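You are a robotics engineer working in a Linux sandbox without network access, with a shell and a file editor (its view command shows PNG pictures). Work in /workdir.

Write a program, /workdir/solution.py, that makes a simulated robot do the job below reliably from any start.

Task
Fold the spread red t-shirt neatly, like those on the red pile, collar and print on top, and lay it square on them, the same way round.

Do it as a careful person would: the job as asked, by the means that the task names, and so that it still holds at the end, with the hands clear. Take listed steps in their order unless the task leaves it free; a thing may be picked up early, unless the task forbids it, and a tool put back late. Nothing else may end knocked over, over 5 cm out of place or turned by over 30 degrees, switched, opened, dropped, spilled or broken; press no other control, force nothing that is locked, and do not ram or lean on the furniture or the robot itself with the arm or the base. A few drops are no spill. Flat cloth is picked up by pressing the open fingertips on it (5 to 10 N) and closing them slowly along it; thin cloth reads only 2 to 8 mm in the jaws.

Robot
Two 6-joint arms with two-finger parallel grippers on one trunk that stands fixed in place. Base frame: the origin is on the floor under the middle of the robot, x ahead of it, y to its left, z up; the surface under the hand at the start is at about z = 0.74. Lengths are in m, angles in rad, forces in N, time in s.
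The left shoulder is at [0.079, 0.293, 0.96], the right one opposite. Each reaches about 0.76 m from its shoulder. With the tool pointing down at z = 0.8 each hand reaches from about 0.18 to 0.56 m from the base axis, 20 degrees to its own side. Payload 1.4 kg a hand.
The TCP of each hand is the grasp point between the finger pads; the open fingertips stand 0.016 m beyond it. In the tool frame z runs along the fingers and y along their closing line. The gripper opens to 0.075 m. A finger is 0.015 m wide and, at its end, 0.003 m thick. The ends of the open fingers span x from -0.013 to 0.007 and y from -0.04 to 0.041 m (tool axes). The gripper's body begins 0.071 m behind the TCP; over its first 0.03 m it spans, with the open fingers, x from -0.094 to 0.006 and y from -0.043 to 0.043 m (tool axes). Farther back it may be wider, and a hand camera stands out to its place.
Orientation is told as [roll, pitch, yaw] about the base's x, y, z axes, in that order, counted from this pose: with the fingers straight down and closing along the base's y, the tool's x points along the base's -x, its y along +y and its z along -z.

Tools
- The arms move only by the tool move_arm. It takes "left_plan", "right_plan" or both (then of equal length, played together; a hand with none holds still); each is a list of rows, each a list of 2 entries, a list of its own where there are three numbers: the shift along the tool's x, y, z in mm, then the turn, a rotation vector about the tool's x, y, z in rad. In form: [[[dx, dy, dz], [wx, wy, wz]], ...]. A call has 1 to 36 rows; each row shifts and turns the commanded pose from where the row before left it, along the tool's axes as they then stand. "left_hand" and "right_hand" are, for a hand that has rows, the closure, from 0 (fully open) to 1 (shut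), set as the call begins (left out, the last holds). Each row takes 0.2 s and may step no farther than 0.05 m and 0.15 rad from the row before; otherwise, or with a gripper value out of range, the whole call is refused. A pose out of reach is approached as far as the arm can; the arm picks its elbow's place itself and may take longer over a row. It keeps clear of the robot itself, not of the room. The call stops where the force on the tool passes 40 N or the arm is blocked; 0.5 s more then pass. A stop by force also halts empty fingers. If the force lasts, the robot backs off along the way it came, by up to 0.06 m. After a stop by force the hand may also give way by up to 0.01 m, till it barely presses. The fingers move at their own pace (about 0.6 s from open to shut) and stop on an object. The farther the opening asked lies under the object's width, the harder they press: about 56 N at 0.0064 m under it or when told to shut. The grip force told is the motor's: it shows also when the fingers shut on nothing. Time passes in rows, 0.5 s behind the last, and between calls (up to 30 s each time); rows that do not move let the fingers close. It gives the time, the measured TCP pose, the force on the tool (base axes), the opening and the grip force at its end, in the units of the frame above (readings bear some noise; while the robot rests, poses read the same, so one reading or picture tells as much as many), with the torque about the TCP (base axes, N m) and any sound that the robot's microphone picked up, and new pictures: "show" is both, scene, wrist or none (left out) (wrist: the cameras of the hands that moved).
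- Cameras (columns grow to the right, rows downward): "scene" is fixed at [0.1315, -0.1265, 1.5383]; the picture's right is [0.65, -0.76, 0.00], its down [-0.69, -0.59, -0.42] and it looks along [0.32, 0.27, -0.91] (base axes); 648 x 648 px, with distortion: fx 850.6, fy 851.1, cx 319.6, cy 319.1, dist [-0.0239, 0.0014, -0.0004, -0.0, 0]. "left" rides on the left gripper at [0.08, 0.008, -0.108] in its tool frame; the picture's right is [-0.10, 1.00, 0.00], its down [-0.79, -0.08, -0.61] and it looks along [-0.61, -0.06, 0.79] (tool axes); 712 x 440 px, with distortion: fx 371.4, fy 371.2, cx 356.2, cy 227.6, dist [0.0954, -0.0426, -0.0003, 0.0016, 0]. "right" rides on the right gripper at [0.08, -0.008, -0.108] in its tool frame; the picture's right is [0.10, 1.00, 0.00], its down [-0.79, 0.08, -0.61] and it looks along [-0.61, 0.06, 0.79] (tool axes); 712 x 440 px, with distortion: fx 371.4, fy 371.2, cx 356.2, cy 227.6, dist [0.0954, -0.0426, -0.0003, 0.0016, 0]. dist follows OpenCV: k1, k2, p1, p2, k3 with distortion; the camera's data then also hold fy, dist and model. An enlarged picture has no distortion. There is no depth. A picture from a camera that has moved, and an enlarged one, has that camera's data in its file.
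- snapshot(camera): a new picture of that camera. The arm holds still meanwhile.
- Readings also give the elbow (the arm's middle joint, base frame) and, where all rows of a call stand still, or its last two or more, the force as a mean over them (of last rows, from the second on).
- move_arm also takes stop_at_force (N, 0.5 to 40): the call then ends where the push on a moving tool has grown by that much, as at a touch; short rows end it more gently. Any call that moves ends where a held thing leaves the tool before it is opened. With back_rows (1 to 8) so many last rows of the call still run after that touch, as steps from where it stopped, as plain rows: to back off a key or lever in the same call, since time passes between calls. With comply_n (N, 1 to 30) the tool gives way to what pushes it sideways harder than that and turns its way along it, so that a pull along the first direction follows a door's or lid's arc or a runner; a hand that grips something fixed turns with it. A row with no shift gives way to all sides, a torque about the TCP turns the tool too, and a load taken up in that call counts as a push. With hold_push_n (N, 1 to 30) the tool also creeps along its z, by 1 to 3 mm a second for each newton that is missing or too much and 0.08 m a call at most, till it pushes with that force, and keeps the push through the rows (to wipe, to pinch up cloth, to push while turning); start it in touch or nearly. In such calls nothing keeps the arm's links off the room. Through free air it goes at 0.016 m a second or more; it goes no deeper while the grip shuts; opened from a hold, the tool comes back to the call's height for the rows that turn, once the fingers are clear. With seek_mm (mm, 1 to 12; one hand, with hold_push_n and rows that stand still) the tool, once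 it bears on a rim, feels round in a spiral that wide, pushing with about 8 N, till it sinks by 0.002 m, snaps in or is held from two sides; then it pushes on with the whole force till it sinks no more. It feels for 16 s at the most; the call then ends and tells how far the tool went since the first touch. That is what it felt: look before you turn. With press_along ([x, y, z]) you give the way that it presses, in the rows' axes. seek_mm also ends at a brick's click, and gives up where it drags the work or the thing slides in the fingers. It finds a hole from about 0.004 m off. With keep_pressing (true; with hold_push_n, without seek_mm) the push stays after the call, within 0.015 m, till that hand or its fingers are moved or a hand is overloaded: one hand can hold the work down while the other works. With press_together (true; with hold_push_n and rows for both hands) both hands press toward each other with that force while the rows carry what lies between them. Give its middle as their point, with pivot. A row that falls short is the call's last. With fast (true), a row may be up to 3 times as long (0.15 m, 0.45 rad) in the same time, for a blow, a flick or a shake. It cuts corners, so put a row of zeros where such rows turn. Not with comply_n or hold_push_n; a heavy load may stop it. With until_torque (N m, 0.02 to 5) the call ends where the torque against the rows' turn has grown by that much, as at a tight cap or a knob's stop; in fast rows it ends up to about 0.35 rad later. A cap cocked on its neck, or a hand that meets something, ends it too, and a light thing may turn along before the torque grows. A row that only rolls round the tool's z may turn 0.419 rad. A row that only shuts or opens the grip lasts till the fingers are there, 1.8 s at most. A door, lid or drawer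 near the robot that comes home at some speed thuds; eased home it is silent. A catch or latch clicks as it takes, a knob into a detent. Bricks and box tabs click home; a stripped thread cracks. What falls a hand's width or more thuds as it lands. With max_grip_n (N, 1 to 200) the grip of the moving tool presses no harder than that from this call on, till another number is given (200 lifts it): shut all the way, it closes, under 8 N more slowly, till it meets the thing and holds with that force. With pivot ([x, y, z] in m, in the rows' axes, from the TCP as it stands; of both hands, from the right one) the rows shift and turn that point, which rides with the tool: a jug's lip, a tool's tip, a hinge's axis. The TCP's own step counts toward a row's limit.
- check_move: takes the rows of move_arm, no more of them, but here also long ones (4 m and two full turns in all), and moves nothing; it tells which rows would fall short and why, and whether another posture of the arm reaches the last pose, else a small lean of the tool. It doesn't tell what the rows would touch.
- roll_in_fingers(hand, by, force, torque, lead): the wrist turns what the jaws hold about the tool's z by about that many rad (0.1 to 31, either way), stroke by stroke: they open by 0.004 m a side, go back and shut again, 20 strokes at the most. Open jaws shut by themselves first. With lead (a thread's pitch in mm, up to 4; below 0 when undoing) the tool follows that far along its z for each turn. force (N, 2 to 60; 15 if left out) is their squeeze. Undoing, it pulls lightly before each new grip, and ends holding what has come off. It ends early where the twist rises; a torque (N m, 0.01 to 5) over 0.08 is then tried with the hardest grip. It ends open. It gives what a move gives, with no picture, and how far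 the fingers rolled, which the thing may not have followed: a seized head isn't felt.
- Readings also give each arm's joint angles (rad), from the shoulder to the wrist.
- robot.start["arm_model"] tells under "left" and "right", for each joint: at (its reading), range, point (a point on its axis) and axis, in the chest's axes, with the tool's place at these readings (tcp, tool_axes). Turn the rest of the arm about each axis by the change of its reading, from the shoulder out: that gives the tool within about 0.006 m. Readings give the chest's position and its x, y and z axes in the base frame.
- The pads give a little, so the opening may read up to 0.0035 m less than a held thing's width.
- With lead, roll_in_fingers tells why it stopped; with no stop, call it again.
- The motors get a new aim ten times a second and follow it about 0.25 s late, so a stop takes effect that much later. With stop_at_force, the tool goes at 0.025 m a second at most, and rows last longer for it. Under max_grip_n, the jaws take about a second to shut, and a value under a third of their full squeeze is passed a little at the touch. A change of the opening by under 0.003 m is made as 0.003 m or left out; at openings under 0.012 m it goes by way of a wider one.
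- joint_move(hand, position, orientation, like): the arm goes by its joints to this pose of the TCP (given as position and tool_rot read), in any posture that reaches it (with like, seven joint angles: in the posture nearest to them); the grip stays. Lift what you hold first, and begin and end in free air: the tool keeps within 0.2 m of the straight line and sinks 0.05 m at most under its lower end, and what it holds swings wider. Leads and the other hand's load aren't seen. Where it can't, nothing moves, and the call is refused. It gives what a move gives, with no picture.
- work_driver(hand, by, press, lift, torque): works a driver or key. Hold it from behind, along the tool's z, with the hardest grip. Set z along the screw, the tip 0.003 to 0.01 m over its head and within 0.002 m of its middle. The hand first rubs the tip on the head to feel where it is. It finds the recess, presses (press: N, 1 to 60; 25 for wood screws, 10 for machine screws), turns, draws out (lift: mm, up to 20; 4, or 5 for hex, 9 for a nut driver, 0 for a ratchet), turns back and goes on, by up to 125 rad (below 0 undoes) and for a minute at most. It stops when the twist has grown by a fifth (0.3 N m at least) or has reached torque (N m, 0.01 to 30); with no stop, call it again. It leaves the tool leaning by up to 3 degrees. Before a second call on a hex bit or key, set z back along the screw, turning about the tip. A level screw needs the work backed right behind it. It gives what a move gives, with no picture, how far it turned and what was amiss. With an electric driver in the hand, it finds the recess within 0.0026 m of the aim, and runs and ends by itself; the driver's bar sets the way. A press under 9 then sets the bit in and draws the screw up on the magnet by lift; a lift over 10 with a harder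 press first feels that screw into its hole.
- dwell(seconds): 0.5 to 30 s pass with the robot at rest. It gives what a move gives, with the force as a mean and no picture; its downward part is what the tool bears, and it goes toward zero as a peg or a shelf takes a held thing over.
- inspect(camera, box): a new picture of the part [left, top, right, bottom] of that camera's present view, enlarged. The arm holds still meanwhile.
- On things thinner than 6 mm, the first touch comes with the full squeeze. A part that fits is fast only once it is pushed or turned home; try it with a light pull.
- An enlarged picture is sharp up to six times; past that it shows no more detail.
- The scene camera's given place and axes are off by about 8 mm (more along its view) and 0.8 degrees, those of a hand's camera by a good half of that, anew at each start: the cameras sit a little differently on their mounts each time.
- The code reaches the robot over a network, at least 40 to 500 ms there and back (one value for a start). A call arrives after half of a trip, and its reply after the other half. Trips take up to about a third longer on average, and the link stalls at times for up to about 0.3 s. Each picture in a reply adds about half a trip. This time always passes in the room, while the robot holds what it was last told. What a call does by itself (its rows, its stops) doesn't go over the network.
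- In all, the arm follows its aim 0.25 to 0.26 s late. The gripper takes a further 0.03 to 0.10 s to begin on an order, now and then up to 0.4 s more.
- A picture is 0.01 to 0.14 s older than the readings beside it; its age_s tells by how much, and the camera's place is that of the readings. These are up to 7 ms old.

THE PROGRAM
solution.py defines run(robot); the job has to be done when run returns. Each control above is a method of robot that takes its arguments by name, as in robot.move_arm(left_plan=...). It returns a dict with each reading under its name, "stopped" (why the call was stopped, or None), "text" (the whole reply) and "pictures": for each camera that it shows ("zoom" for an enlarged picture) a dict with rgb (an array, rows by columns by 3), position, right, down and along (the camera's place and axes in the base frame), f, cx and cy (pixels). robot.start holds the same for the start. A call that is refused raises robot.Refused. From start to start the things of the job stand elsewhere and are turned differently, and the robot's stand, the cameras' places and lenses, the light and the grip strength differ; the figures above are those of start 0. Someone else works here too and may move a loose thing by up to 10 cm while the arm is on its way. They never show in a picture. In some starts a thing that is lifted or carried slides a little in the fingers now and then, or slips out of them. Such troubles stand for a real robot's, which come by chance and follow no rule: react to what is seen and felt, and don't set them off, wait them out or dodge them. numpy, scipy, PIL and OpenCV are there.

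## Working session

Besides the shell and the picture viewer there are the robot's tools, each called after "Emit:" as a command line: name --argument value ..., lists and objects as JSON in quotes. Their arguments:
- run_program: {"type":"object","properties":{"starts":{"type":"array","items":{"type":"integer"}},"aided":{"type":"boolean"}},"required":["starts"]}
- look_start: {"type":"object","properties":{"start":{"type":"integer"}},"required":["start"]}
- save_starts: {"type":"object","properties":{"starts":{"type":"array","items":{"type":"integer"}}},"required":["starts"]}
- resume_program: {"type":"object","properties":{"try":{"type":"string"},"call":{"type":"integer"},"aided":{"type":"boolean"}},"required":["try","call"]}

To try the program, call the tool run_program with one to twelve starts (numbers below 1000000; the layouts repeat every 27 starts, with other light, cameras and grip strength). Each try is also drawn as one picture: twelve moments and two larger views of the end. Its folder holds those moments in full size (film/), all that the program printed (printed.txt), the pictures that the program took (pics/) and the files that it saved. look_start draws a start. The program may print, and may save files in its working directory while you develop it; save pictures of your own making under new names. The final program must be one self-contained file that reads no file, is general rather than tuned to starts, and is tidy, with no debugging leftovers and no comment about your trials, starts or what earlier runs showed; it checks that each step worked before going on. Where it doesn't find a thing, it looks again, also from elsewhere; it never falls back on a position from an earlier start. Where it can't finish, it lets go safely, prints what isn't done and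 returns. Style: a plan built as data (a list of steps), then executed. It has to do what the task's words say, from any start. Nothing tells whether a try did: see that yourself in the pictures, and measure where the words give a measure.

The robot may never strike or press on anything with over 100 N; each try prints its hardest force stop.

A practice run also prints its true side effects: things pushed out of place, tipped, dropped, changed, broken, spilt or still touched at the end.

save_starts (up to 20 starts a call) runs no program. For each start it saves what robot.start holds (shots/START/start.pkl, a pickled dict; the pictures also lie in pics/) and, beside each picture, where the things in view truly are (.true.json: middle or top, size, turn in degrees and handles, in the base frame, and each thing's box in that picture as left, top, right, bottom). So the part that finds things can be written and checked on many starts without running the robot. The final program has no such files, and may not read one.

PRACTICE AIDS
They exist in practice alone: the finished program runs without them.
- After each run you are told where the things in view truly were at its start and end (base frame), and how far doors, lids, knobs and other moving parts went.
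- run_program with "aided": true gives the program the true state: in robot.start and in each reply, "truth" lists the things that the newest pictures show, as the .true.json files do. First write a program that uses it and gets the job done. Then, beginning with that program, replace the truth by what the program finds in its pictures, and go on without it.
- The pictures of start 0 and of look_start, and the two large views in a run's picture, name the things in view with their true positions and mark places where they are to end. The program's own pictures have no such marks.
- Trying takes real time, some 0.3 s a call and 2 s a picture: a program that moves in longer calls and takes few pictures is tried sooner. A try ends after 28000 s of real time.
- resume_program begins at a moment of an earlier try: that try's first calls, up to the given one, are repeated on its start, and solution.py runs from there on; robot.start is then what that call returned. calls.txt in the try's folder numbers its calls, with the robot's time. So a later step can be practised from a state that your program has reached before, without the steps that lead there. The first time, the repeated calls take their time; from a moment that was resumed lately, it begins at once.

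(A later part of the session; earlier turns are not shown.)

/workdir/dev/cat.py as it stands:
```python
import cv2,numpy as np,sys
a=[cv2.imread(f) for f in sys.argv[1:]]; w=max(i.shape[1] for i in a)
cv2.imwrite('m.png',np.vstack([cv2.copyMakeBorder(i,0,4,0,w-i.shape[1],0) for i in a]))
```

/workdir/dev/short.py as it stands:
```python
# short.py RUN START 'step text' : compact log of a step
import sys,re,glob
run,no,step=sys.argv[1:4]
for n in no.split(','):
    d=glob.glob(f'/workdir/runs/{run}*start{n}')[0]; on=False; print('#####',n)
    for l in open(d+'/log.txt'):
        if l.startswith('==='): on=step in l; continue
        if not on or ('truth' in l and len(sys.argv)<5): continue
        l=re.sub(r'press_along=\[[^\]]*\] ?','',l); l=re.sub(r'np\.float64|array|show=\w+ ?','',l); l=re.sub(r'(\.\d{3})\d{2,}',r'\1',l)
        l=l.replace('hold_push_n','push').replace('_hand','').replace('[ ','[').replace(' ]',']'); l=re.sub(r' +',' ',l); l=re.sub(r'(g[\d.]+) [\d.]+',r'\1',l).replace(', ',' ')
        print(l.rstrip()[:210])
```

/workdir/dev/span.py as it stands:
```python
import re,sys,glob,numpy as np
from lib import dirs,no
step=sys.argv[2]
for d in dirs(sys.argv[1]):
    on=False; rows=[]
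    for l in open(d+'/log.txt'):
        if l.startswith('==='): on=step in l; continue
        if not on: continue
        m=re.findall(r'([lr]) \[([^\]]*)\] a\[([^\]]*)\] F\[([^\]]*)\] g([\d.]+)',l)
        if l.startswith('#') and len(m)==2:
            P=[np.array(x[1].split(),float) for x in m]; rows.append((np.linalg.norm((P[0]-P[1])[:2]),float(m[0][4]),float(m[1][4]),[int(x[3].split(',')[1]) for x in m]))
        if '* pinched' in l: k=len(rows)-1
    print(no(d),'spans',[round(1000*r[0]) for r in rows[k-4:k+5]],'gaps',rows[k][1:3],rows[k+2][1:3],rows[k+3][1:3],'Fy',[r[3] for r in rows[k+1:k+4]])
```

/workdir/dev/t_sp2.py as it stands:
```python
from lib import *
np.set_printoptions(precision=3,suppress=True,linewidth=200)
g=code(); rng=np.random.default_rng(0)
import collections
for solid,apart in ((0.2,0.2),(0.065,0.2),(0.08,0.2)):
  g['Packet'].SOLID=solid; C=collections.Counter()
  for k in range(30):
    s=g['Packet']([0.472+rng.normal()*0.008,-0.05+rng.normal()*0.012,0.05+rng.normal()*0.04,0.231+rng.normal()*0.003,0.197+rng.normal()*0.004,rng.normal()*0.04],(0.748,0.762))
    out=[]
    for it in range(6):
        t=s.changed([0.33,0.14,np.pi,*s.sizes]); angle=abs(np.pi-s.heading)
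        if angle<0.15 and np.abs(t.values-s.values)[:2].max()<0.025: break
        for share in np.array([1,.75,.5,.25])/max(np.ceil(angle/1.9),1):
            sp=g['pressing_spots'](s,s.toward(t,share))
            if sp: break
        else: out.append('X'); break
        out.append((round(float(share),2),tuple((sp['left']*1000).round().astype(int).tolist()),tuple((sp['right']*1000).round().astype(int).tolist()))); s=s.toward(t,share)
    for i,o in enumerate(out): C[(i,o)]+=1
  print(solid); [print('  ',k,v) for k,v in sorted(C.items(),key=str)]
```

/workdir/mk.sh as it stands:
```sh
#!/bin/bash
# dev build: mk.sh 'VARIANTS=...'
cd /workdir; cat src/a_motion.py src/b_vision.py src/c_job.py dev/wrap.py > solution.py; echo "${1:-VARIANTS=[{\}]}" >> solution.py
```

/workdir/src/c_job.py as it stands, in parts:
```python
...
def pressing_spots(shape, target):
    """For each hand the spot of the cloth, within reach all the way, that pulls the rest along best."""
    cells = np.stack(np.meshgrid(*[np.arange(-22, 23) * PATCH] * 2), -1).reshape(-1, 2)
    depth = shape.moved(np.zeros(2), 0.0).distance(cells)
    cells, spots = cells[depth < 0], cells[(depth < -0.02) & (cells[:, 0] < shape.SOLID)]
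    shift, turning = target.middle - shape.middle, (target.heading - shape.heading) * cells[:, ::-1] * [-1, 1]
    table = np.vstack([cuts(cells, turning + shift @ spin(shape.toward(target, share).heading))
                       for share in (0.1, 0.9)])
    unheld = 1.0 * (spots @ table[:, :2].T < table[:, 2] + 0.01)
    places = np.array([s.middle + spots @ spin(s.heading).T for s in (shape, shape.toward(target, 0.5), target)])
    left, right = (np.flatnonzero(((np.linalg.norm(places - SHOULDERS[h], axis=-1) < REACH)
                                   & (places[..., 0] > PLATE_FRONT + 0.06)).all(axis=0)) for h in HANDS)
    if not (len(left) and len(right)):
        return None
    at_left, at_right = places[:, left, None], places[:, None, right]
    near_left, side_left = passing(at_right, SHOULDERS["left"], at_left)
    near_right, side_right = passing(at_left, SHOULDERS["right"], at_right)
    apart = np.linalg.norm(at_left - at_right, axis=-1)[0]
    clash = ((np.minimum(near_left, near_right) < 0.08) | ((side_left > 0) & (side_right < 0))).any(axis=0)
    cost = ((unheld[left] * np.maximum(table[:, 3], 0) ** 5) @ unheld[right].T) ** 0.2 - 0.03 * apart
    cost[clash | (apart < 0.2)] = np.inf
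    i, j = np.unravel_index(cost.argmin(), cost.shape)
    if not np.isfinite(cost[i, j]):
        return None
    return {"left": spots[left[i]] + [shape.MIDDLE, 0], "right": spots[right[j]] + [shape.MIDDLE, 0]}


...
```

```bash
cd /workdir && sed -i 's/(apart < 0.2)\]/(apart < 0.18)]/' src/c_job.py && ./mk.sh && cd dev && sed -i 's/for solid,apart in .*/for solid,apart in ((0.065,0),):/; s/range(30)/range(80)/' t_sp2.py && python3 t_sp2.py; cd ..; for i in 0 5; do OMP_NUM_THREADS=1 python3 dev/mock2.py $i 2>&1 | grep -E "Not|Could|Error|start|cpu|File|MOCK|miss" | uniq; done; python3 dev/short.py 036 1177,1170 'lay the' 2>/dev/null | head -0; cd dev; python3 short.py 036 1177 'lay the'
```

```text
0.065
   (0, (0.5, (60, 60), (-90, -45))) 8
   (0, (0.5, (60, 75), (-75, -45))) 1
   (0, (0.5, (60, 75), (-90, -30))) 71
   (1, (1.0, (60, -30), (-90, 75))) 5
   (1, (1.0, (60, -45), (-90, 60))) 3
   (1, (1.0, (60, -45), (-90, 75))) 1
   (1, (1.0, (60, -60), (-60, 75))) 1
   (1, (1.0, (60, -75), (-45, 75))) 68
   (1, (1.0, (60, -75), (-60, 60))) 2
== start 0
cpu 9.0 sim 250
== start 5
cpu 9.4 sim 251
##### 1177
#82 [227.1] n=7 l [0.33 0.436 0.948] a[-1.11 -0.01 -0. ] F[-3 -1 -1] g0.005 | r [0.33 -0.441 0.947] a[1.09 -0.01 0. ] F[-4 2 -2] g0.0061
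 * found 0.9457 shirt [0.328 0.142 3.165 0.232 0.207 0.1 ]
 * look 0.0 shirt [0.328 0.142 3.174 0.233 0.207 0.13]
#83 [231.6] n=15 left=0.33 right=0.33 l [0.432 0.223 0.776] a[-1.54 -0.13 0.45] F[2 1 2] g0.0498 | r [0.439 0.068 0.778] a[1.6 0.14 0.5] F[4 3 2] g0.0504
 * approached 0.0 shirt [0.328 0.142 3.174 0.233 0.207 0.13]
 * hover {'left': ([-0. -0.]) 'right': ([0. 0.])} shirt [0.328 0.142 3.174 0.233 0.207 0.13]
#84 [233.2] n=1 l [0.432 0.225 0.762] a[-1.54 -0.14 0.45] F[-2 0 2] g0.0498 | r [0.436 0.066 0.762] a[1.6 0.14 0.48] F[-4 -2 1] g0.0504
#85 [236.0] n=10 push=6 l [0.431 0.225 0.743] a[-1.54 -0.14 0.45] F[0 1 6] g0.0498 | r [0.435 0.066 0.746] a[1.6 0.14 0.49] F[1 1 5] g0.0502
#86 [237.6] n=4 push=6 l [0.431 0.224 0.743] a[-1.54 -0.14 0.45] F[1 1 8] g0.0496 | r [0.435 0.066 0.746] a[1.6 0.14 0.49] F[2 1 6] g0.0502
#87 [239.4] n=5 push=6 l [0.431 0.224 0.745] a[-1.52 0.05 0.47] F[0 2 11] g0.0498 | r [0.436 0.071 0.747] a[1.6 -0.05 0.49] F[2 0 8] g0.0504
#88 [241.1] n=4 push=6 l [0.43 0.224 0.743] a[-1.53 -0.07 0.46] F[-3 0 6] g0.0498 | r [0.436 0.072 0.746] a[1.61 0.01 0.46] F[-3 -2 6] g0.0504
 * level {'left': ([4.807 0.621 2.071]) 'right': ([2.63  0.303 2.374])} shirt [0.328 0.142 3.174 0.233 0.207 0.13]
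#89 [242.7] n=4 push=6 left=1.0 right=1.0 l [0.414 0.221 0.743] a[-1.53 -0.05 0.48] F[2 1 9] g0.0065 | r [0.425 0.076 0.746] a[1.6 -0.01 0.5] F[3 -1 7] g0.0063
 * pinched {'left': ([-0.085 -0.071]) 'right': ([-0.087 0.074])} {'left': ([-0.076 -0.078]) 'right': ([-0.073 0.074])} shirt [0.334 0.145 3.202 0.233 0.207 0.13]
#90 [244.5] n=2 l [0.411 0.222 0.774] a[-1.52 -0.05 0.48] F[0 -1 -2] g0.0065 | r [0.423 0.074 0.762] a[1.61 -0.01 0.5] F[4 2 -1] g0.0063
 * raised 0.0 shirt [0.334 0.145 3.202 0.233 0.207 0.13]
#91 [251.6] n=28 l [0.283 -0.059 0.824] a[-1.59 0.11 0.48] F[3 -4 -1] g0.0063 | r [0.271 -0.214 0.828] a[1.55 -0.1 0.5] F[2 0 1] g0.0063
 * nearly shirt [0.334 0.145 3.202 0.233 0.207 0.13]
#92 [253.6] n=3 l [0.245 -0.056 0.806] a[-1.59 0.12 0.49] F[3 -3 -1] g0.0065 | r [0.233 -0.212 0.8 ] a[1.55 -0.11 0.51] F[4 0 0] g0.0063
#93 [254.6] n=1 l [0.242 -0.055 0.803] a[-1.59 0.11 0.49] F[1 0 2] g0.0065 | r [0.232 -0.214 0.8 ] a[1.55 -0.11 0.5] F[2 1 -1] g0.0063
 * draped shirt [0.332 -0.135 -0.024 0.233 0.207 0.13]
#94 [256.4] n=4 left=0.53 right=0.53 l [0.217 -0.05 0.803] a[-1.6 0.06 0.47] F[-1 3 -1] g0.0355 | r [0.208 -0.215 0.802] a[1.66 0.1 0.5] F[-3 1 0] g0.0353
#95 [258.2] n=4 l [0.207 -0.048 0.89] a[-1.61 0.05 0.45] F[3 -2 -1] g0.0355 | r [0.201 -0.214 0.893] a[1.65 0.1 0.5] F[0 -2 -1] g0.0353
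#96 [261.8] n=12 l [0.331 0.439 0.952] a[-1.1 -0. -0.] F[-2 -1 -1] g0.0355 | r [0.329 -0.441 0.945] a[1.1 0.01 -0.01] F[-5 2 -2] g0.0353
 * laid shirt [0.332 -0.135 -0.024 0.233 0.207 0.13]
#97 [263.3] n=1 l [0.331 0.441 0.95] a[-1.1 -0. -0.] F[2 0 0] g0.0355 | r [0.329 -0.441 0.949] a[1.09 0.01 0. ] F[-1 1 -2] g0.0353
#98 [267.2] n=12 left=0.92 l [0.281 -0.063 0.964] a[-1.06 0.02 0.17] F[-4 8 -3] g0.005 | r [0.331 -0.44 0.953] a[1.1 -0. 0.] F[1 -2 0] g0.0353
#99 [270.9] n=12 right=0.92 l [0.329 0.442 0.95] a[-1.1 0. -0.] F[-4 -2 -3] g0.005 | r [0.255 -0.175 0.968] a[0.59 -0. -0.15] F[-2 -3 -2] g0.0065
 * found 0.8572 shirt [0.324 -0.133 -0.024 0.23 0.202 0.126]
 * pile shirt [0.314 -0.13 0. 0.232 0.2 0.151] pile [0.314 -0.13 0. 0.232 0.2 0.151]
 * checked 0.0 0.003 shirt [0.314 -0.13 0. 0.232 0.2 0.151]
```

```bash
cd /workdir && sed -i 's/(apart < 0.18)\]/(apart < 0.19)]/' src/c_job.py && ./mk.sh && cd dev && python3 t_sp2.py; cd ..; OMP_NUM_THREADS=1 python3 dev/mock2.py 3 2>&1 | grep -E "Not|Could|Error|start|cpu|File|MOCK|miss" | uniq
```

```text
0.065
   (0, (0.5, (60, 60), (-90, -60))) 63
   (0, (0.5, (60, 75), (-75, -60))) 1
   (0, (0.5, (60, 75), (-90, -45))) 16
   (1, (1.0, (60, -45), (-90, 75))) 70
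   (1, (1.0, (60, -60), (-90, 60))) 8
   (1, (1.0, (60, -75), (-60, 75))) 2
== start 3
cpu 8.7 sim 249
```

Emit:
run_program --starts '[1182,1183,1184,1185,1186,1187,1188,1189,1190,1191,1192,1193]' --aided true

```text
start 1182: the program ran to its end; ended at 331 s after 111 calls; force stops 0; side effects: none; picture: runs/037_start1182/film.png
truly, at the start (base frame, m): small red t-shirt middle [0.464, -0.013, 0.742], its own corners (two of the hem, then the upper outer ends) [[0.21, -0.203, 0.742], [0.199, 0.162, 0.743], [0.583, 0.265, 0.743], [0.599, -0.284, 0.743]], the middle of its top edge [0.688, -0.006, 0.742], 100% lying open; folded red t-shirt middle [0.332, -0.461, 0.771], turned -89.0 degrees; folded red t-shirt middle [0.329, -0.458, 0.75], turned -91.0 degrees
truly, at the end (base frame, m): small red t-shirt middle [0.337, -0.458, 0.793], its own corners (two of the hem, then the upper outer ends) [[0.458, -0.376, 0.789], [0.459, -0.507, 0.79], [0.374, -0.421, 0.794], [0.352, -0.526, 0.801]], the middle of its top edge [0.457, -0.47, 0.788], 28% lying open; folded red t-shirt middle [0.345, -0.462, 0.75], turned -92.0 degrees

start 1183: the program ran to its end; ended at 275 s after 111 calls; force stops 1, the hardest at 40 N; side effects: none; picture: runs/037_start1183/film.png
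truly, at the start (base frame, m): small red t-shirt middle [0.46, -0.077, 0.742], its own corners (two of the hem, then the upper outer ends) [[0.165, -0.196, 0.742], [0.248, 0.159, 0.743], [0.646, 0.161, 0.743], [0.521, -0.373, 0.743]], the middle of its top edge [0.678, -0.128, 0.742], 100% lying open; folded red t-shirt middle [0.332, -0.561, 0.771], turned -89.0 degrees; folded red t-shirt middle [0.329, -0.558, 0.75], turned -91.0 degrees
truly, at the end (base frame, m): small red t-shirt middle [0.344, -0.562, 0.795], its own corners (two of the hem, then the upper outer ends) [[0.469, -0.489, 0.782], [0.463, -0.616, 0.793], [0.388, -0.513, 0.794], [0.386, -0.59, 0.801]], the middle of its top edge [0.463, -0.572, 0.787], 27% lying open; folded red t-shirt middle [0.348, -0.56, 0.771], turned -89.0 degrees; folded red t-shirt middle [0.345, -0.562, 0.75], turned -91.0 degrees

start 1184: the program ran to its end; ended at 254 s after 102 calls; force stops 0; side effects: none; picture: runs/037_start1184/film.png
truly, at the start (base frame, m): small red t-shirt middle [0.485, 0.035, 0.742], its own corners (two of the hem, then the upper outer ends) [[0.217, -0.134, 0.742], [0.235, 0.23, 0.743], [0.625, 0.303, 0.743], [0.598, -0.245, 0.743]], the middle of its top edge [0.709, 0.024, 0.742], 100% lying open; folded red t-shirt middle [0.332, -0.461, 0.771], turned -89.0 degrees; folded red t-shirt middle [0.329, -0.458, 0.75], turned -91.0 degrees
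truly, at the end (base frame, m): small red t-shirt middle [0.331, -0.452, 0.793], its own corners (two of the hem, then the upper outer ends) [[0.46, -0.399, 0.791], [0.443, -0.548, 0.793], [0.382, -0.415, 0.794], [0.348, -0.499, 0.794]], the middle of its top edge [0.449, -0.435, 0.791], 28% lying open; folded red t-shirt middle [0.339, -0.457, 0.75], turned -93.0 degrees

start 1185: the program ran to its end; ended at 274 s after 111 calls; force stops 0; side effects: none; picture: runs/037_start1185/film.png
truly, at the start (base frame, m): small red t-shirt middle [0.529, -0.121, 0.742], its own corners (two of the hem, then the upper outer ends) [[0.284, -0.323, 0.742], [0.256, 0.041, 0.743], [0.634, 0.163, 0.743], [0.677, -0.384, 0.743]], the middle of its top edge [0.752, -0.103, 0.742], 100% lying open; folded red t-shirt middle [0.382, -0.561, 0.771], turned -89.0 degrees; folded red t-shirt middle [0.379, -0.558, 0.75], turned -91.0 degrees
truly, at the end (base frame, m): small red t-shirt middle [0.388, -0.557, 0.794], its own corners (two of the hem, then the upper outer ends) [[0.519, -0.5, 0.787], [0.493, -0.612, 0.783], [0.421, -0.498, 0.791], [0.41, -0.618, 0.802]], the middle of its top edge [0.506, -0.547, 0.792], 27% lying open; folded red t-shirt middle [0.397, -0.552, 0.771], turned -91.0 degrees; folded red t-shirt middle [0.393, -0.556, 0.75], turned -92.0 degrees

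start 1186: the program ran to its end; ended at 350 s after 129 calls; force stops 0; side effects: none; picture: runs/037_start1186/film.png
truly, at the start (base frame, m): small red t-shirt middle [0.488, -0.076, 0.742], its own corners (two of the hem, then the upper outer ends) [[0.233, -0.265, 0.742], [0.223, 0.099, 0.743], [0.607, 0.202, 0.743], [0.622, -0.347, 0.743]], the middle of its top edge [0.712, -0.07, 0.742], 100% lying open; folded red t-shirt middle [0.332, -0.561, 0.771], turned -89.0 degrees; folded red t-shirt middle [0.329, -0.558, 0.75], turned -91.0 degrees
truly, at the end (base frame, m): small red t-shirt middle [0.353, -0.561, 0.796], its own corners (two of the hem, then the upper outer ends) [[0.465, -0.509, 0.786], [0.463, -0.616, 0.789], [0.393, -0.522, 0.791], [0.411, -0.619, 0.806]], the middle of its top edge [0.47, -0.579, 0.784], 25% lying open; folded red t-shirt middle [0.356, -0.555, 0.771], turned -90.0 degrees

start 1187: the program ran to its end; ended at 395 s after 150 calls; force stops 0; side effects: none; picture: runs/037_start1187/film.png
truly, at the start (base frame, m): small red t-shirt middle [0.463, 0.093, 0.742], its own corners (two of the hem, then the upper outer ends) [[0.197, -0.081, 0.742], [0.21, 0.284, 0.743], [0.599, 0.363, 0.743], [0.581, -0.186, 0.743]], the middle of its top edge [0.687, 0.085, 0.742], 100% lying open; folded red t-shirt middle [0.333, -0.411, 0.771], turned -89.0 degrees; folded red t-shirt middle [0.33, -0.407, 0.75], turned -91.0 degrees
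truly, at the end (base frame, m): small red t-shirt middle [0.35, -0.405, 0.794], its own corners (two of the hem, then the upper outer ends) [[0.467, -0.296, 0.777], [0.419, -0.481, 0.789], [0.372, -0.354, 0.793], [0.442, -0.445, 0.785]], the middle of its top edge [0.471, -0.437, 0.769], 29% lying open; folded red t-shirt middle [0.344, -0.406, 0.771], turned -89.0 degrees; folded red t-shirt middle [0.341, -0.406, 0.75], turned -91.0 degrees

start 1188: the program ran to its end; ended at 282 s after 117 calls; force stops 0; side effects: none; picture: runs/037_start1188/film.png
truly, at the start (base frame, m): small red t-shirt middle [0.491, 0.054, 0.742], its own corners (two of the hem, then the upper outer ends) [[0.21, -0.093, 0.742], [0.257, 0.268, 0.743], [0.653, 0.309, 0.743], [0.581, -0.235, 0.743]], the middle of its top edge [0.713, 0.024, 0.742], 100% lying open; folded red t-shirt middle [0.332, -0.411, 0.771], turned -89.0 degrees; folded red t-shirt middle [0.329, -0.408, 0.75], turned -91.0 degrees
truly, at the end (base frame, m): small red t-shirt middle [0.344, -0.41, 0.795], its own corners (two of the hem, then the upper outer ends) [[0.455, -0.344, 0.786], [0.451, -0.486, 0.785], [0.383, -0.371, 0.8], [0.389, -0.461, 0.799]], the middle of its top edge [0.467, -0.41, 0.783], 28% lying open; folded red t-shirt middle [0.352, -0.411, 0.771], turned -91.0 degrees; folded red t-shirt middle [0.348, -0.412, 0.75], turned -92.0 degrees

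start 1189: the program ran to its end; ended at 271 s after 111 calls; force stops 0; side effects: none; picture: runs/037_start1189/film.png
truly, at the start (base frame, m): small red t-shirt middle [0.467, 0.059, 0.742], its own corners (two of the hem, then the upper outer ends) [[0.246, -0.17, 0.742], [0.177, 0.189, 0.743], [0.54, 0.352, 0.743], [0.643, -0.187, 0.743]], the middle of its top edge [0.687, 0.101, 0.742], 100% lying open; folded red t-shirt middle [0.333, -0.411, 0.771], turned -89.0 degrees; folded red t-shirt middle [0.33, -0.407, 0.75], turned -91.0 degrees
truly, at the end (base frame, m): small red t-shirt middle [0.341, -0.409, 0.795], its own corners (two of the hem, then the upper outer ends) [[0.474, -0.338, 0.785], [0.456, -0.475, 0.787], [0.371, -0.37, 0.791], [0.37, -0.455, 0.808]], the middle of its top edge [0.456, -0.438, 0.79], 27% lying open; folded red t-shirt middle [0.342, -0.405, 0.771], turned -91.0 degrees; folded red t-shirt middle [0.339, -0.407, 0.75], turned -92.0 degrees

start 1190: the program ran to its end; ended at 281 s after 110 calls; force stops 0; side effects: none; picture: runs/037_start1190/film.png
truly, at the start (base frame, m): small red t-shirt middle [0.49, 0.011, 0.742], its own corners (two of the hem, then the upper outer ends) [[0.242, -0.186, 0.742], [0.22, 0.178, 0.743], [0.6, 0.293, 0.743], [0.633, -0.255, 0.743]], the middle of its top edge [0.714, 0.025, 0.742], 100% lying open; folded red t-shirt middle [0.332, -0.461, 0.771], turned -89.0 degrees; folded red t-shirt middle [0.329, -0.458, 0.75], turned -91.0 degrees
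truly, at the end (base frame, m): small red t-shirt middle [0.348, -0.459, 0.794], its own corners (two of the hem, then the upper outer ends) [[0.477, -0.38, 0.783], [0.458, -0.526, 0.788], [0.383, -0.416, 0.791], [0.393, -0.493, 0.798]], the middle of its top edge [0.466, -0.463, 0.785], 27% lying open; folded red t-shirt middle [0.348, -0.461, 0.771], turned -91.0 degrees; folded red t-shirt middle [0.344, -0.463, 0.75], turned -92.0 degrees

start 1191: the program ran to its end; ended at 264 s after 111 calls; force stops 0; side effects: none; picture: runs/037_start1191/film.png
truly, at the start (base frame, m): small red t-shirt middle [0.467, 0.096, 0.742], its own corners (two of the hem, then the upper outer ends) [[0.216, -0.098, 0.742], [0.199, 0.267, 0.743], [0.581, 0.376, 0.743], [0.606, -0.172, 0.743]], the middle of its top edge [0.691, 0.106, 0.742], 100% lying open; folded red t-shirt middle [0.382, -0.411, 0.771], turned -89.0 degrees; folded red t-shirt middle [0.379, -0.408, 0.75], turned -91.0 degrees
truly, at the end (base frame, m): small red t-shirt middle [0.378, -0.407, 0.794], its own corners (two of the hem, then the upper outer ends) [[0.505, -0.352, 0.787], [0.499, -0.448, 0.791], [0.398, -0.351, 0.793], [0.404, -0.478, 0.797]], the middle of its top edge [0.499, -0.415, 0.79], 26% lying open; folded red t-shirt middle [0.387, -0.415, 0.771], turned -90.0 degrees; folded red t-shirt middle [0.383, -0.417, 0.75], turned -92.0 degrees

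start 1192: the program ran to its end; ended at 311 s after 131 calls; force stops 1, the hardest at 40 N; side effects: none; picture: runs/037_start1192/film.png
truly, at the start (base frame, m): small red t-shirt middle [0.486, 0.088, 0.742], its own corners (two of the hem, then the upper outer ends) [[0.179, 0.008, 0.742], [0.307, 0.35, 0.743], [0.701, 0.3, 0.743], [0.509, -0.214, 0.743]], the middle of its top edge [0.696, 0.009, 0.742], 100% lying open; folded red t-shirt middle [0.333, -0.411, 0.771], turned -89.0 degrees; folded red t-shirt middle [0.33, -0.407, 0.75], turned -91.0 degrees
truly, at the end (base frame, m): small red t-shirt middle [0.333, -0.403, 0.793], its own corners (two of the hem, then the upper outer ends) [[0.442, -0.309, 0.788], [0.456, -0.462, 0.787], [0.359, -0.355, 0.793], [0.373, -0.461, 0.795]], the middle of its top edge [0.454, -0.394, 0.783], 27% lying open; folded red t-shirt middle [0.34, -0.405, 0.771], turned -89.0 degrees; folded red t-shirt middle [0.337, -0.405, 0.75], turned -91.0 degrees

start 1193: the program ran to its end; ended at 266 s after 112 calls; force stops 0; side effects: none; picture: runs/037_start1193/film.png
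truly, at the start (base frame, m): small red t-shirt middle [0.456, -0.009, 0.742], its own corners (two of the hem, then the upper outer ends) [[0.228, -0.23, 0.742], [0.171, 0.13, 0.743], [0.538, 0.282, 0.743], [0.624, -0.26, 0.743]], the middle of its top edge [0.677, 0.027, 0.742], 100% lying open; folded red t-shirt middle [0.332, -0.511, 0.771], turned -89.0 degrees; folded red t-shirt middle [0.329, -0.508, 0.75], turned -91.0 degrees
truly, at the end (base frame, m): small red t-shirt middle [0.325, -0.501, 0.797], its own corners (two of the hem, then the upper outer ends) [[0.444, -0.424, 0.787], [0.446, -0.558, 0.789], [0.348, -0.448, 0.791], [0.352, -0.569, 0.814]], the middle of its top edge [0.443, -0.504, 0.785], 26% lying open
```

```bash
cd /workdir/dev; python3 dstat.py 037 | grep laid; grep -H -E "setback|stopped" ../runs/037*/log.txt | cut -c1-220; grep -c pinched ../runs/037*/log.txt | sed 's/.*start//' | tr '\n' ' '; cat ../runs/037*/printed.txt | head; BARE=1 python3 stage.py 037 'lay the shirt' laid last 4 0.001 -0.17,0.17,-0.165,0.165
```

```text
      laid neck [110, -8] mid [-10, 3] corners [[-117, -94], [101, -96], [100, 123], [-109, 104]] top 0.816 est [-12, -2]
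      laid neck [115, -9] mid [-3, -1] corners [[-110, -94], [106, -101], [108, 111], [-109, 90]] top 0.817 est [-9, -6]
      laid neck [106, 21] mid [-11, 4] corners [[-121, -91], [90, -108], [116, 99], [-112, 102]] top 0.813 est [-11, 3]
      laid neck [109, 6] mid [-9, -5] corners [[-116, -103], [107, -87], [118, 95], [-110, 86]] top 0.818 est [-8, 0]
      laid neck [114, -21] mid [-3, -6] corners [[-115, -93], [109, -95], [116, 91], [-112, 76]] top 0.82 est [-8, -1]
      laid neck [127, -30] mid [5, 2] corners [[133, -91], [134, 99], [-99, 89], [-117, -87]] top 0.822 est [-11, -5]
      laid neck [114, 3] mid [-9, 1] corners [[-115, -93], [93, -107], [104, 106], [-117, 88]] top 0.815 est [-11, 10]
      laid neck [114, -30] mid [-1, -4] corners [[99, -109], [114, 109], [-97, 101], [-117, -93]] top 0.821 est [-9, -2]
      laid neck [117, 0] mid [-1, 2] corners [[-111, -90], [105, -97], [116, 112], [-102, 100]] top 0.815 est [-9, 4]
      laid neck [112, 0] mid [-8, 8] corners [[-118, -86], [99, -90], [109, 114], [-112, 100]] top 0.813 est [-9, 6]
      laid neck [114, 12] mid [-7, 2] corners [[-109, -98], [109, -90], [99, 113], [-117, 90]] top 0.815 est [-11, 2]
      laid neck [106, 5] mid [-11, 7] corners [[-106, -93], [112, -74], [85, 120], [-112, 99]] top 0.819 est [-8, 5]
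../runs/037_start1183/log.txt:      > stopped in row 5 (right hand): the force on the tool passed its limit at 40 N (the readings are from after the stop); the commanded pose is now the measured one
../runs/037_start1192/log.txt:      > stopped in row 5 (right hand): the force on the tool passed its limit at 40 N (the readings are from after the stop); the commanded pose is now the measured one
1182/log.txt:4 1183/log.txt:4 1184/log.txt:4 1185/log.txt:4 1186/log.txt:6 1187/log.txt:8 1188/log.txt:5 1189/log.txt:4 1190/log.txt:4 1191/log.txt:4 1192/log.txt:6 1193/log.txt:4 
```

View /workdir/dev/m.png

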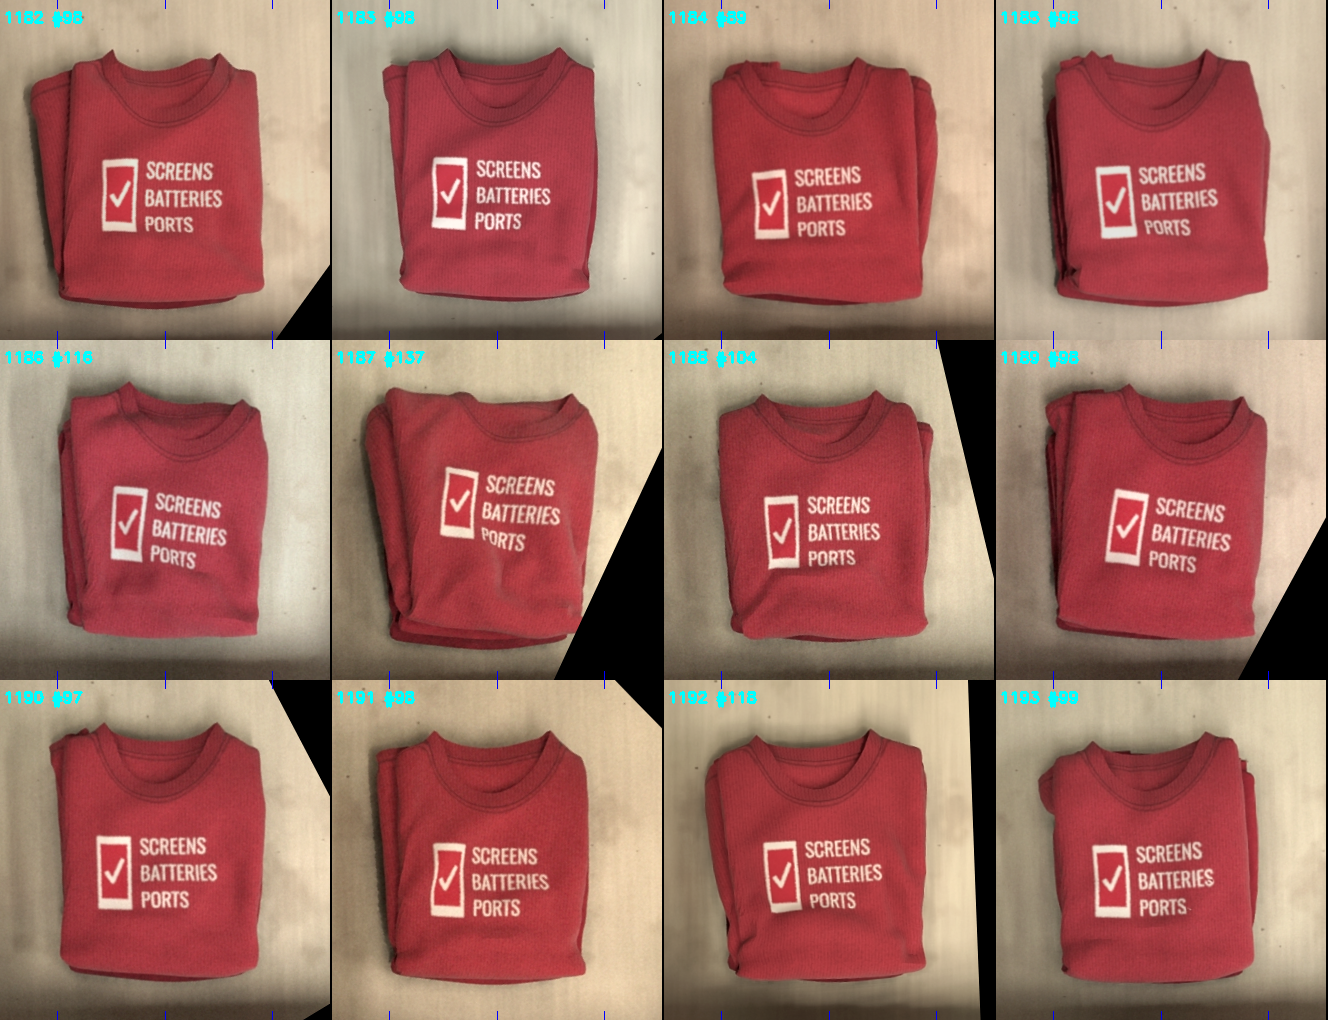

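```bash
cd /workdir/dev && for s in 1183 1192; do grep -B4 -A2 "stopped" ../runs/037*$s/log.txt | grep -v truth | sed -E 's/press_along=\[[^]]*\] ?//; s/ +/ /g' | cut -c1-220; echo; done; for s in 1186 1187 1188 1192; do echo "# $s"; grep -E "^===|pinched" -B1 ../runs/037*$s/log.txt | grep -E "^===|^#.*hand=1" | sed -E 's/press_along=\[[^]]*\] ?//; s/ +/ /g; s/hold_push_n=6 left_hand=1.0 right_hand=1.0 //; s/show=both//' | grep -v slide | cut -c1-200; done; python3 span.py 037 'fold the hem'; python3 span.py 037 'lay the'
```

```text
 * approached 0.0 shirt [ 0.24 -0.054 0.058 0.102 0.1 0.095 0.089]
 * hover {'left': array([0.003, 0. ]), 'right': array([-0.001, -0. ])} shirt [ 0.24 -0.054 0.058 0.102 0.1 0.095 0.089]
#45 [109.5] n=1 l [0.246 0.037 0.755] a[-1.52 0.12 0.44] F[-1, 0, 2] g0.0397 0.1 | r [ 0.251 -0.133 0.757] a[ 1.63 -0.11 0.45] F[1, 0, 1] g0.0405 0.0
#46 [111.1] n=10 hold_push_n=6 l [0.247 0.038 0.746] a[-1.51 0.11 0.44] F[0, 0, 0] g0.0399 0.4 | r [ 0.252 -0.133 0.747] a[ 1.62 -0.11 0.45] F[0, 0, 1] g0.0405 0.1
 > stopped in row 5 (right hand): the force on the tool passed its limit at 40 N (the readings are from after the stop); the commanded pose is now the measured one
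#47 [112.5] n=4 hold_push_n=6 l [0.246 0.039 0.746] a[-1.51 0.11 0.44] F[-3, 4, 10] g0.0399 0.2 | r [ 0.253 -0.133 0.746] a[ 1.62 -0.11 0.45] F[-1, -1, 9] g0.0405 0.8
#48 [114.1] n=5 hold_push_n=6 l [0.251 0.035 0.745] a[-1.51 -0.06 0.46] F[-2, 2, 7] g0.0397 0.0 | r [ 0.255 -0.132 0.746] a[1.63 0.06 0.45] F[-3, -1, 8] g0.0403 0.0

 * approached 0.0 shirt [ 0.239 -0.048 0.014 0.101 0.098 0.111 0.087]
 * hover {'left': array([0., 0.]), 'right': array([-0.001, 0. ])} shirt [ 0.239 -0.048 0.014 0.101 0.098 0.111 0.087]
#45 [108.7] n=1 l [0.246 0.038 0.756] a[-1.51 0.11 0.43] F[0, 2, 0] g0.0399 0.1 | r [ 0.245 -0.144 0.755] a[ 1.58 -0.11 0.45] F[-1, 1, 1] g0.0402 0.0
#46 [110.3] n=10 hold_push_n=6 l [0.247 0.036 0.745] a[-1.51 0.11 0.43] F[0, -1, 0] g0.0399 0.1 | r [ 0.247 -0.142 0.746] a[ 1.58 -0.11 0.45] F[0, -1, 2] g0.0402 0.0
 > stopped in row 5 (right hand): the force on the tool passed its limit at 40 N (the readings are from after the stop); the commanded pose is now the measured one
#47 [111.7] n=4 hold_push_n=6 l [0.249 0.035 0.744] a[-1.51 0.12 0.43] F[-3, 3, 9] g0.0399 0.0 | r [ 0.245 -0.143 0.745] a[ 1.58 -0.11 0.45] F[-2, -2, 10] g0.0402 0.5
#48 [113.3] n=5 hold_push_n=6 l [0.253 0.03 0.745] a[-1.5 -0.06 0.46] F[-2, 2, 7] g0.0399 0.0 | r [ 0.249 -0.141 0.745] a[1.58 0.06 0.46] F[-3, 0, 10] g0.0399 0.1

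# 1186
=== find the shirt and the pile
=== fold the right side in
#18 [52.1] n=4  hold_push_n=6 right_hand=1.0 left_hand=1.0 l [ 0.242 -0.11 0.741] a[ 0.07 0.01 -0.22] F[3, -4, 7] g0.0023 51.1 | r [ 0.607 -0.208 0.738] a[-0.55 0.08 0.31] F[-8, -2, 6] g0.0022 51.2
=== fold the left side in
#36 [99.5] n=4  l [0.626 0.177 0.739] a[ 0.5 -0.09 0.42] F[-6, 2, 5] g0.0022 50.7 | r [0.268 0.098 0.741] a[-0.03 -0.02 -0.08] F[3, 4, 9] g0.0022 50.8
=== fold the hem up to the collar
#49 [131.2] n=4  l [0.264 0.007 0.743] a[-1.55 0.03 0.5 ] F[0, 2, 9] g0.0029 51.3 | r [ 0.266 -0.128 0.742] a[ 1.6 -0.08 0.47] F[0, -2, 9] g0.0032 50.9
=== push the pile within reach of both hands
=== lay the shirt on the pile
#89 [246.0] n=4  l [0.422 0.224 0.739] a[-1.54 0.04 0.47] F[1, 2, 8] g0.0022 51.3 | r [0.43 0.07 0.744] a[ 1.59 -0.01 0.49] F[4, 0, 8] g0.0054 50.7
#99 [269.2] n=4  l [0.417 0.228 0.739] a[-1.43 0.04 0.47] F[2, 2, 8] g0.002 51.0 | r [0.436 0.082 0.745] a[1.66 0. 0.51] F[4, 0, 8] g0.0052 51.3
#109 [292.5] n=4  l [0.408 0.235 0.739] a[-1.36 0.03 0.48] F[3, 2, 8] g0.002 51.0 | r [0.44 0.097 0.746] a[1.74 0.06 0.77] F[1, -1, 8] g0.0052 50.7
=== push the pile back
=== take the hands away
# 1187
=== find the shirt and the pile
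=== fold the right side in
#18 [49.3] n=4  hold_push_n=6 right_hand=1.0 left_hand=1.0 l [ 0.246 -0.097 0.745] a[ 0.02 0.03 -0.22] F[2, -4, 7] g0.0021 56.2 | r [ 0.617 -0.19 0.74 ] a[-0.53 0.08 0.36] F[-6, -1, 5] g0.0021 56.2
=== fold the left side in
#36 [97.8] n=4  l [0.62 0.21 0.74] a[ 0.54 -0.08 0.32] F[-5, 2, 6] g0.0023 56.1 | r [0.266 0.119 0.741] a[-0.08 -0.02 -0.09] F[3, 5, 8] g0.0021 55.7
=== fold the hem up to the collar
#49 [129.4] n=4  l [0.25 0.052 0.746] a[-1.54 -0.03 0.46] F[-1, 3, 10] g0.0013 55.2 | r [ 0.263 -0.125 0.745] a[ 1.59 -0.03 0.48] F[-1, -1, 9] g0.0032 56.1
#59 [152.2] n=4  l [0.249 0.055 0.746] a[-1.55 -0.01 0.46] F[-2, 2, 11] g0.0013 55.6 | r [ 0.262 -0.122 0.744] a[ 1.59 -0.05 0.47] F[0, -2, 8] g0.0025 56.0
#69 [174.8] n=4  l [0.246 0.057 0.746] a[-1.54 -0. 0.45] F[-2, 2, 10] g0.0015 56.1 | r [ 0.26 -0.118 0.744] a[ 1.59 -0.07 0.47] F[-2, -2, 9] g0.0025 55.8
=== push the pile within reach of both hands
=== lay the shirt on the pile
#109 [289.7] n=4  l [0.417 0.227 0.744] a[-1.52 0.01 0.48] F[2, 2, 10] g0.0029 55.9 | r [0.43 0.078 0.746] a[1.6 0.01 0.5 ] F[4, 1, 8] g0.0059 55.8
#120 [314.0] n=4  l [0.42 0.23 0.742] a[-1.5 -0.05 0.47] F[2, 2, 10] g0.0025 55.9 | r [0.436 0.086 0.745] a[1.59 0.01 0.5 ] F[-2, -3, 6] g0.0063 32.0
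#130 [338.5] n=4  l [0.419 0.233 0.742] a[-1.47 -0.05 0.48] F[0, 2, 8] g0.0025 56.2 | r [0.442 0.094 0.745] a[1.69 0.02 0.6 ] F[3, 1, 8] g0.0055 55.8
=== push the pile back
=== take the hands away
# 1188
=== find the shirt and the pile
=== fold the right side in
#18 [44.0] n=4  hold_push_n=6 right_hand=1.0 left_hand=1.0 l [ 0.253 -0.112 0.741] a[ 0.09 0.02 -0.18] F[2, -2, 8] g0.0022 55.7 | r [ 0.621 -0.197 0.74 ] a[-0.51 0.08 0.36] F[-6, -2, 6] g0.002 55.6
=== fold the left side in
#36 [86.5] n=4  l [0.62 0.202 0.738] a[ 0.54 -0.08 0.33] F[-7, 2, 5] g0.0019 56.6 | r [0.262 0.118 0.742] a[-0.07 -0.01 -0.12] F[4, 4, 8] g0.0003 55.9
#43 [98.6] n=4  hold_push_n=6 right_hand=1.0 r [0.264 0.136 0.743] a[-0.35 0. -0.3 ] F[2, 2, 6] g0.0022 56.5
=== fold the hem up to the collar
#56 [126.9] n=4  l [0.254 0.068 0.742] a[-1.62 -0.01 0.54] F[0, 4, 8] g0.002 55.8 | r [ 0.25 -0.099 0.742] a[ 1.46 -0.07 0.12] F[-1, 2, 10] g0.0034 56.3
=== push the pile within reach of both hands
=== lay the shirt on the pile
#97 [231.7] n=4  l [0.421 0.221 0.741] a[-1.55 0.03 0.47] F[1, 1, 8] g0.0039 55.5 | r [0.424 0.071 0.746] a[1.57 0.06 0.51] F[3, -1, 8] g0.0068 15.8
=== push the pile back
=== take the hands away
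# 1192
=== find the shirt and the pile
=== fold the right side in
#18 [43.9] n=4  hold_push_n=6 right_hand=1.0 left_hand=1.0 l [ 0.253 -0.111 0.74 ] a[ 0.08 0.03 -0.15] F[2, -1, 7] g0.0015 58.2 | r [ 0.626 -0.192 0.74 ] a[-0.5 0.09 0.4 ] F[-6, -2, 6] g0.0027 58.4
=== fold the left side in
#37 [89.4] n=4  l [0.622 0.205 0.739] a[ 0.54 -0.08 0.35] F[-7, 2, 6] g0.0021 57.8 | r [0.267 0.113 0.739] a[-0.08 -0.02 -0.08] F[3, 4, 8] g0.0021 58.1
=== fold the hem up to the collar
#50 [116.8] n=4  l [0.259 0.023 0.743] a[-1.51 0.05 0.48] F[-2, 2, 10] g0.0042 58.0 | r [ 0.258 -0.135 0.745] a[ 1.58 -0.05 0.48] F[-2, -2, 10] g0.0027 58.2
=== push the pile within reach of both hands
=== lay the shirt on the pile
#91 [218.9] n=4  l [0.412 0.235 0.74 ] a[-1.5 0.06 0.46] F[1, 2, 8] g0.0 42.6 | r [0.425 0.075 0.747] a[1.62 0.03 0.49] F[0, -1, 7] g0.0063 27.3
#101 [239.8] n=4  l [0.414 0.237 0.74 ] a[-1.47 0.04 0.47] F[1, 2, 8] g0.0024 13.0 | r [0.432 0.081 0.747] a[1.62 0.05 0.51] F[3, 0, 8] g0.0063 27.0
#111 [261.2] n=4  l [0.415 0.234 0.742] a[-1.47 -0.03 0.48] F[1, 2, 8] g0.0042 58.3 | r [0.442 0.091 0.749] a[1.69 0.06 0.71] F[3, 0, 8] g0.0051 58.2
=== push the pile back
=== take the hands away
1182 spans [178, 178, 174, 166, 160, 158, 183, 189, 188] gaps (0.0025, 0.0038) (0.0025, 0.0036) (0.0025, 0.0036) Fy [[-1, 0], [0, 1], [0, 1]]
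1183 spans [171, 172, 167, 158, 154, 149, 174, 174, 177] gaps (0.004, 0.0027) (0.004, 0.0027) (0.004, 0.0027) Fy [[-2, -1], [2, 0], [1, -1]]
1184 spans [177, 177, 169, 162, 155, 154, 180, 183, 185] gaps (0.0021, 0.0025) (0.0021, 0.0025) (0.0019, 0.0025) Fy [[1, 1], [1, 1], [0, 0]]
1185 spans [171, 171, 168, 161, 157, 153, 175, 180, 180] gaps (0.0037, 0.0029) (0.0037, 0.0029) (0.0037, 0.0029) Fy [[-1, -1], [0, 0], [0, 1]]
1186 spans [151, 151, 147, 140, 135, 130, 161, 163, 165] gaps (0.0029, 0.0032) (0.0027, 0.0032) (0.0027, 0.0032) Fy [[-2, 0], [1, 1], [2, 1]]
1187 spans [182, 182, 181, 178, 176, 170, 201, 201, 199] gaps (0.0015, 0.0025) (0.0015, 0.0025) (0.0015, 0.0025) Fy [[-3, 0], [0, 0], [2, 0]]
1188 spans [172, 171, 172, 172, 167, 163, 182, 186, 185] gaps (0.002, 0.0034) (0.002, 0.0034) (0.002, 0.0032) Fy [[0, 0], [1, -1], [2, -1]]
1189 spans [172, 172, 171, 166, 160, 160, 183, 185, 184] gaps (0.0034, 0.004) (0.0034, 0.004) (0.0031, 0.004) Fy [[0, 0], [3, 0], [4, 1]]
1190 spans [165, 166, 165, 162, 156, 153, 169, 174, 174] gaps (0.0042, 0.0032) (0.0038, 0.0032) (0.0038, 0.0032) Fy [[0, 0], [2, 1], [2, 0]]
1191 spans [170, 170, 168, 164, 158, 155, 181, 184, 186] gaps (0.0034, 0.0037) (0.0034, 0.0037) (0.0031, 0.0037) Fy [[0, 0], [1, 0], [3, -1]]
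1192 spans [178, 178, 171, 165, 158, 157, 183, 190, 190] gaps (0.0042, 0.0027) (0.0042, 0.0027) (0.0042, 0.0027) Fy [[0, 0], [-1, 0], [0, 1]]
1193 spans [164, 164, 158, 152, 145, 142, 176, 181, 181] gaps (0.0043, 0.0035) (0.004, 0.0035) (0.004, 0.0035) Fy [[-1, 1], [0, 0], [2, 0]]
1182 spans [156, 157, 154, 153, 144, 147, 154, 155, 157] gaps (0.0052, 0.0061) (0.005, 0.005) (0.005, 0.0052) Fy [[0, 0], [-4, -1], [-3, -2]]
1183 spans [153, 153, 149, 148, 144, 145, 151, 152, 152] gaps (0.0053, 0.0055) (0.0049, 0.0053) (0.0051, 0.0053) Fy [[0, 2], [-4, -1], [-4, -1]]
1184 spans [162, 162, 159, 159, 152, 149, 159, 157, 161] gaps (0.0067, 0.0059) (0.0063, 0.0057) (0.0065, 0.0057) Fy [[0, 4], [-4, -2], [-2, -2]]
1185 spans [154, 154, 147, 148, 144, 146, 154, 155, 158] gaps (0.0044, 0.0055) (0.0037, 0.0055) (0.0037, 0.0055) Fy [[0, 4], [-4, 0], [-3, 0]]
1186 spans [156, 156, 146, 147, 142, 143, 158, 156, 157] gaps (0.002, 0.0052) (0.0018, 0.005) (0.0018, 0.005) Fy [[0, -2], [-2, 0], [-4, -1]]
1187 spans [155, 155, 147, 146, 141, 141, 151, 151, 154] gaps (0.0025, 0.0055) (0.0025, 0.0053) (0.0025, 0.0053) Fy [[1, 1], [-2, -1], [-3, -2]]
1188 spans [163, 162, 157, 157, 150, 153, 164, 163, 164] gaps (0.0039, 0.0068) (0.0037, 0.0066) (0.0037, 0.0066) Fy [[0, 0], [-4, 0], [-4, -1]]
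1189 spans [159, 159, 156, 156, 149, 148, 159, 156, 161] gaps (0.004, 0.0059) (0.0037, 0.0059) (0.0037, 0.0059) Fy [[1, 2], [-4, -1], [-3, -2]]
1190 spans [150, 150, 145, 146, 143, 142, 152, 152, 153] gaps (0.0066, 0.0053) (0.0063, 0.0049) (0.0063, 0.0049) Fy [[0, 3], [-4, 0], [-3, -1]]
1191 spans [154, 154, 150, 150, 141, 142, 151, 150, 151] gaps (0.0085, 0.0071) (0.0078, 0.0071) (0.0078, 0.0071) Fy [[-1, 2], [-3, 0], [-3, 0]]
1192 spans [158, 156, 152, 151, 146, 144, 160, 159, 156] gaps (0.0042, 0.0051) (0.0036, 0.0048) (0.0036, 0.0048) Fy [[0, 4], [-2, -2], [-2, 0]]
1193 spans [151, 151, 147, 146, 139, 141, 150, 147, 149] gaps (0.0065, 0.0053) (0.0063, 0.005) (0.0063, 0.005) Fy [[0, 0], [-4, -1], [-4, -2]]
```

```bash
cd /workdir/dev && BARE=1 python3 stage.py 037 'fold the hem' look last 6 0.0013 -0.16,0.17,-0.16,0.16; cp m.png m1.png;  BARE=1 python3 stage.py 037 'lay the' look first 6 0.0013 -0.16,0.17,-0.16,0.16; cp m.png m2.png; python3 cat.py m1.png m2.png
```

```text
(no output)
```

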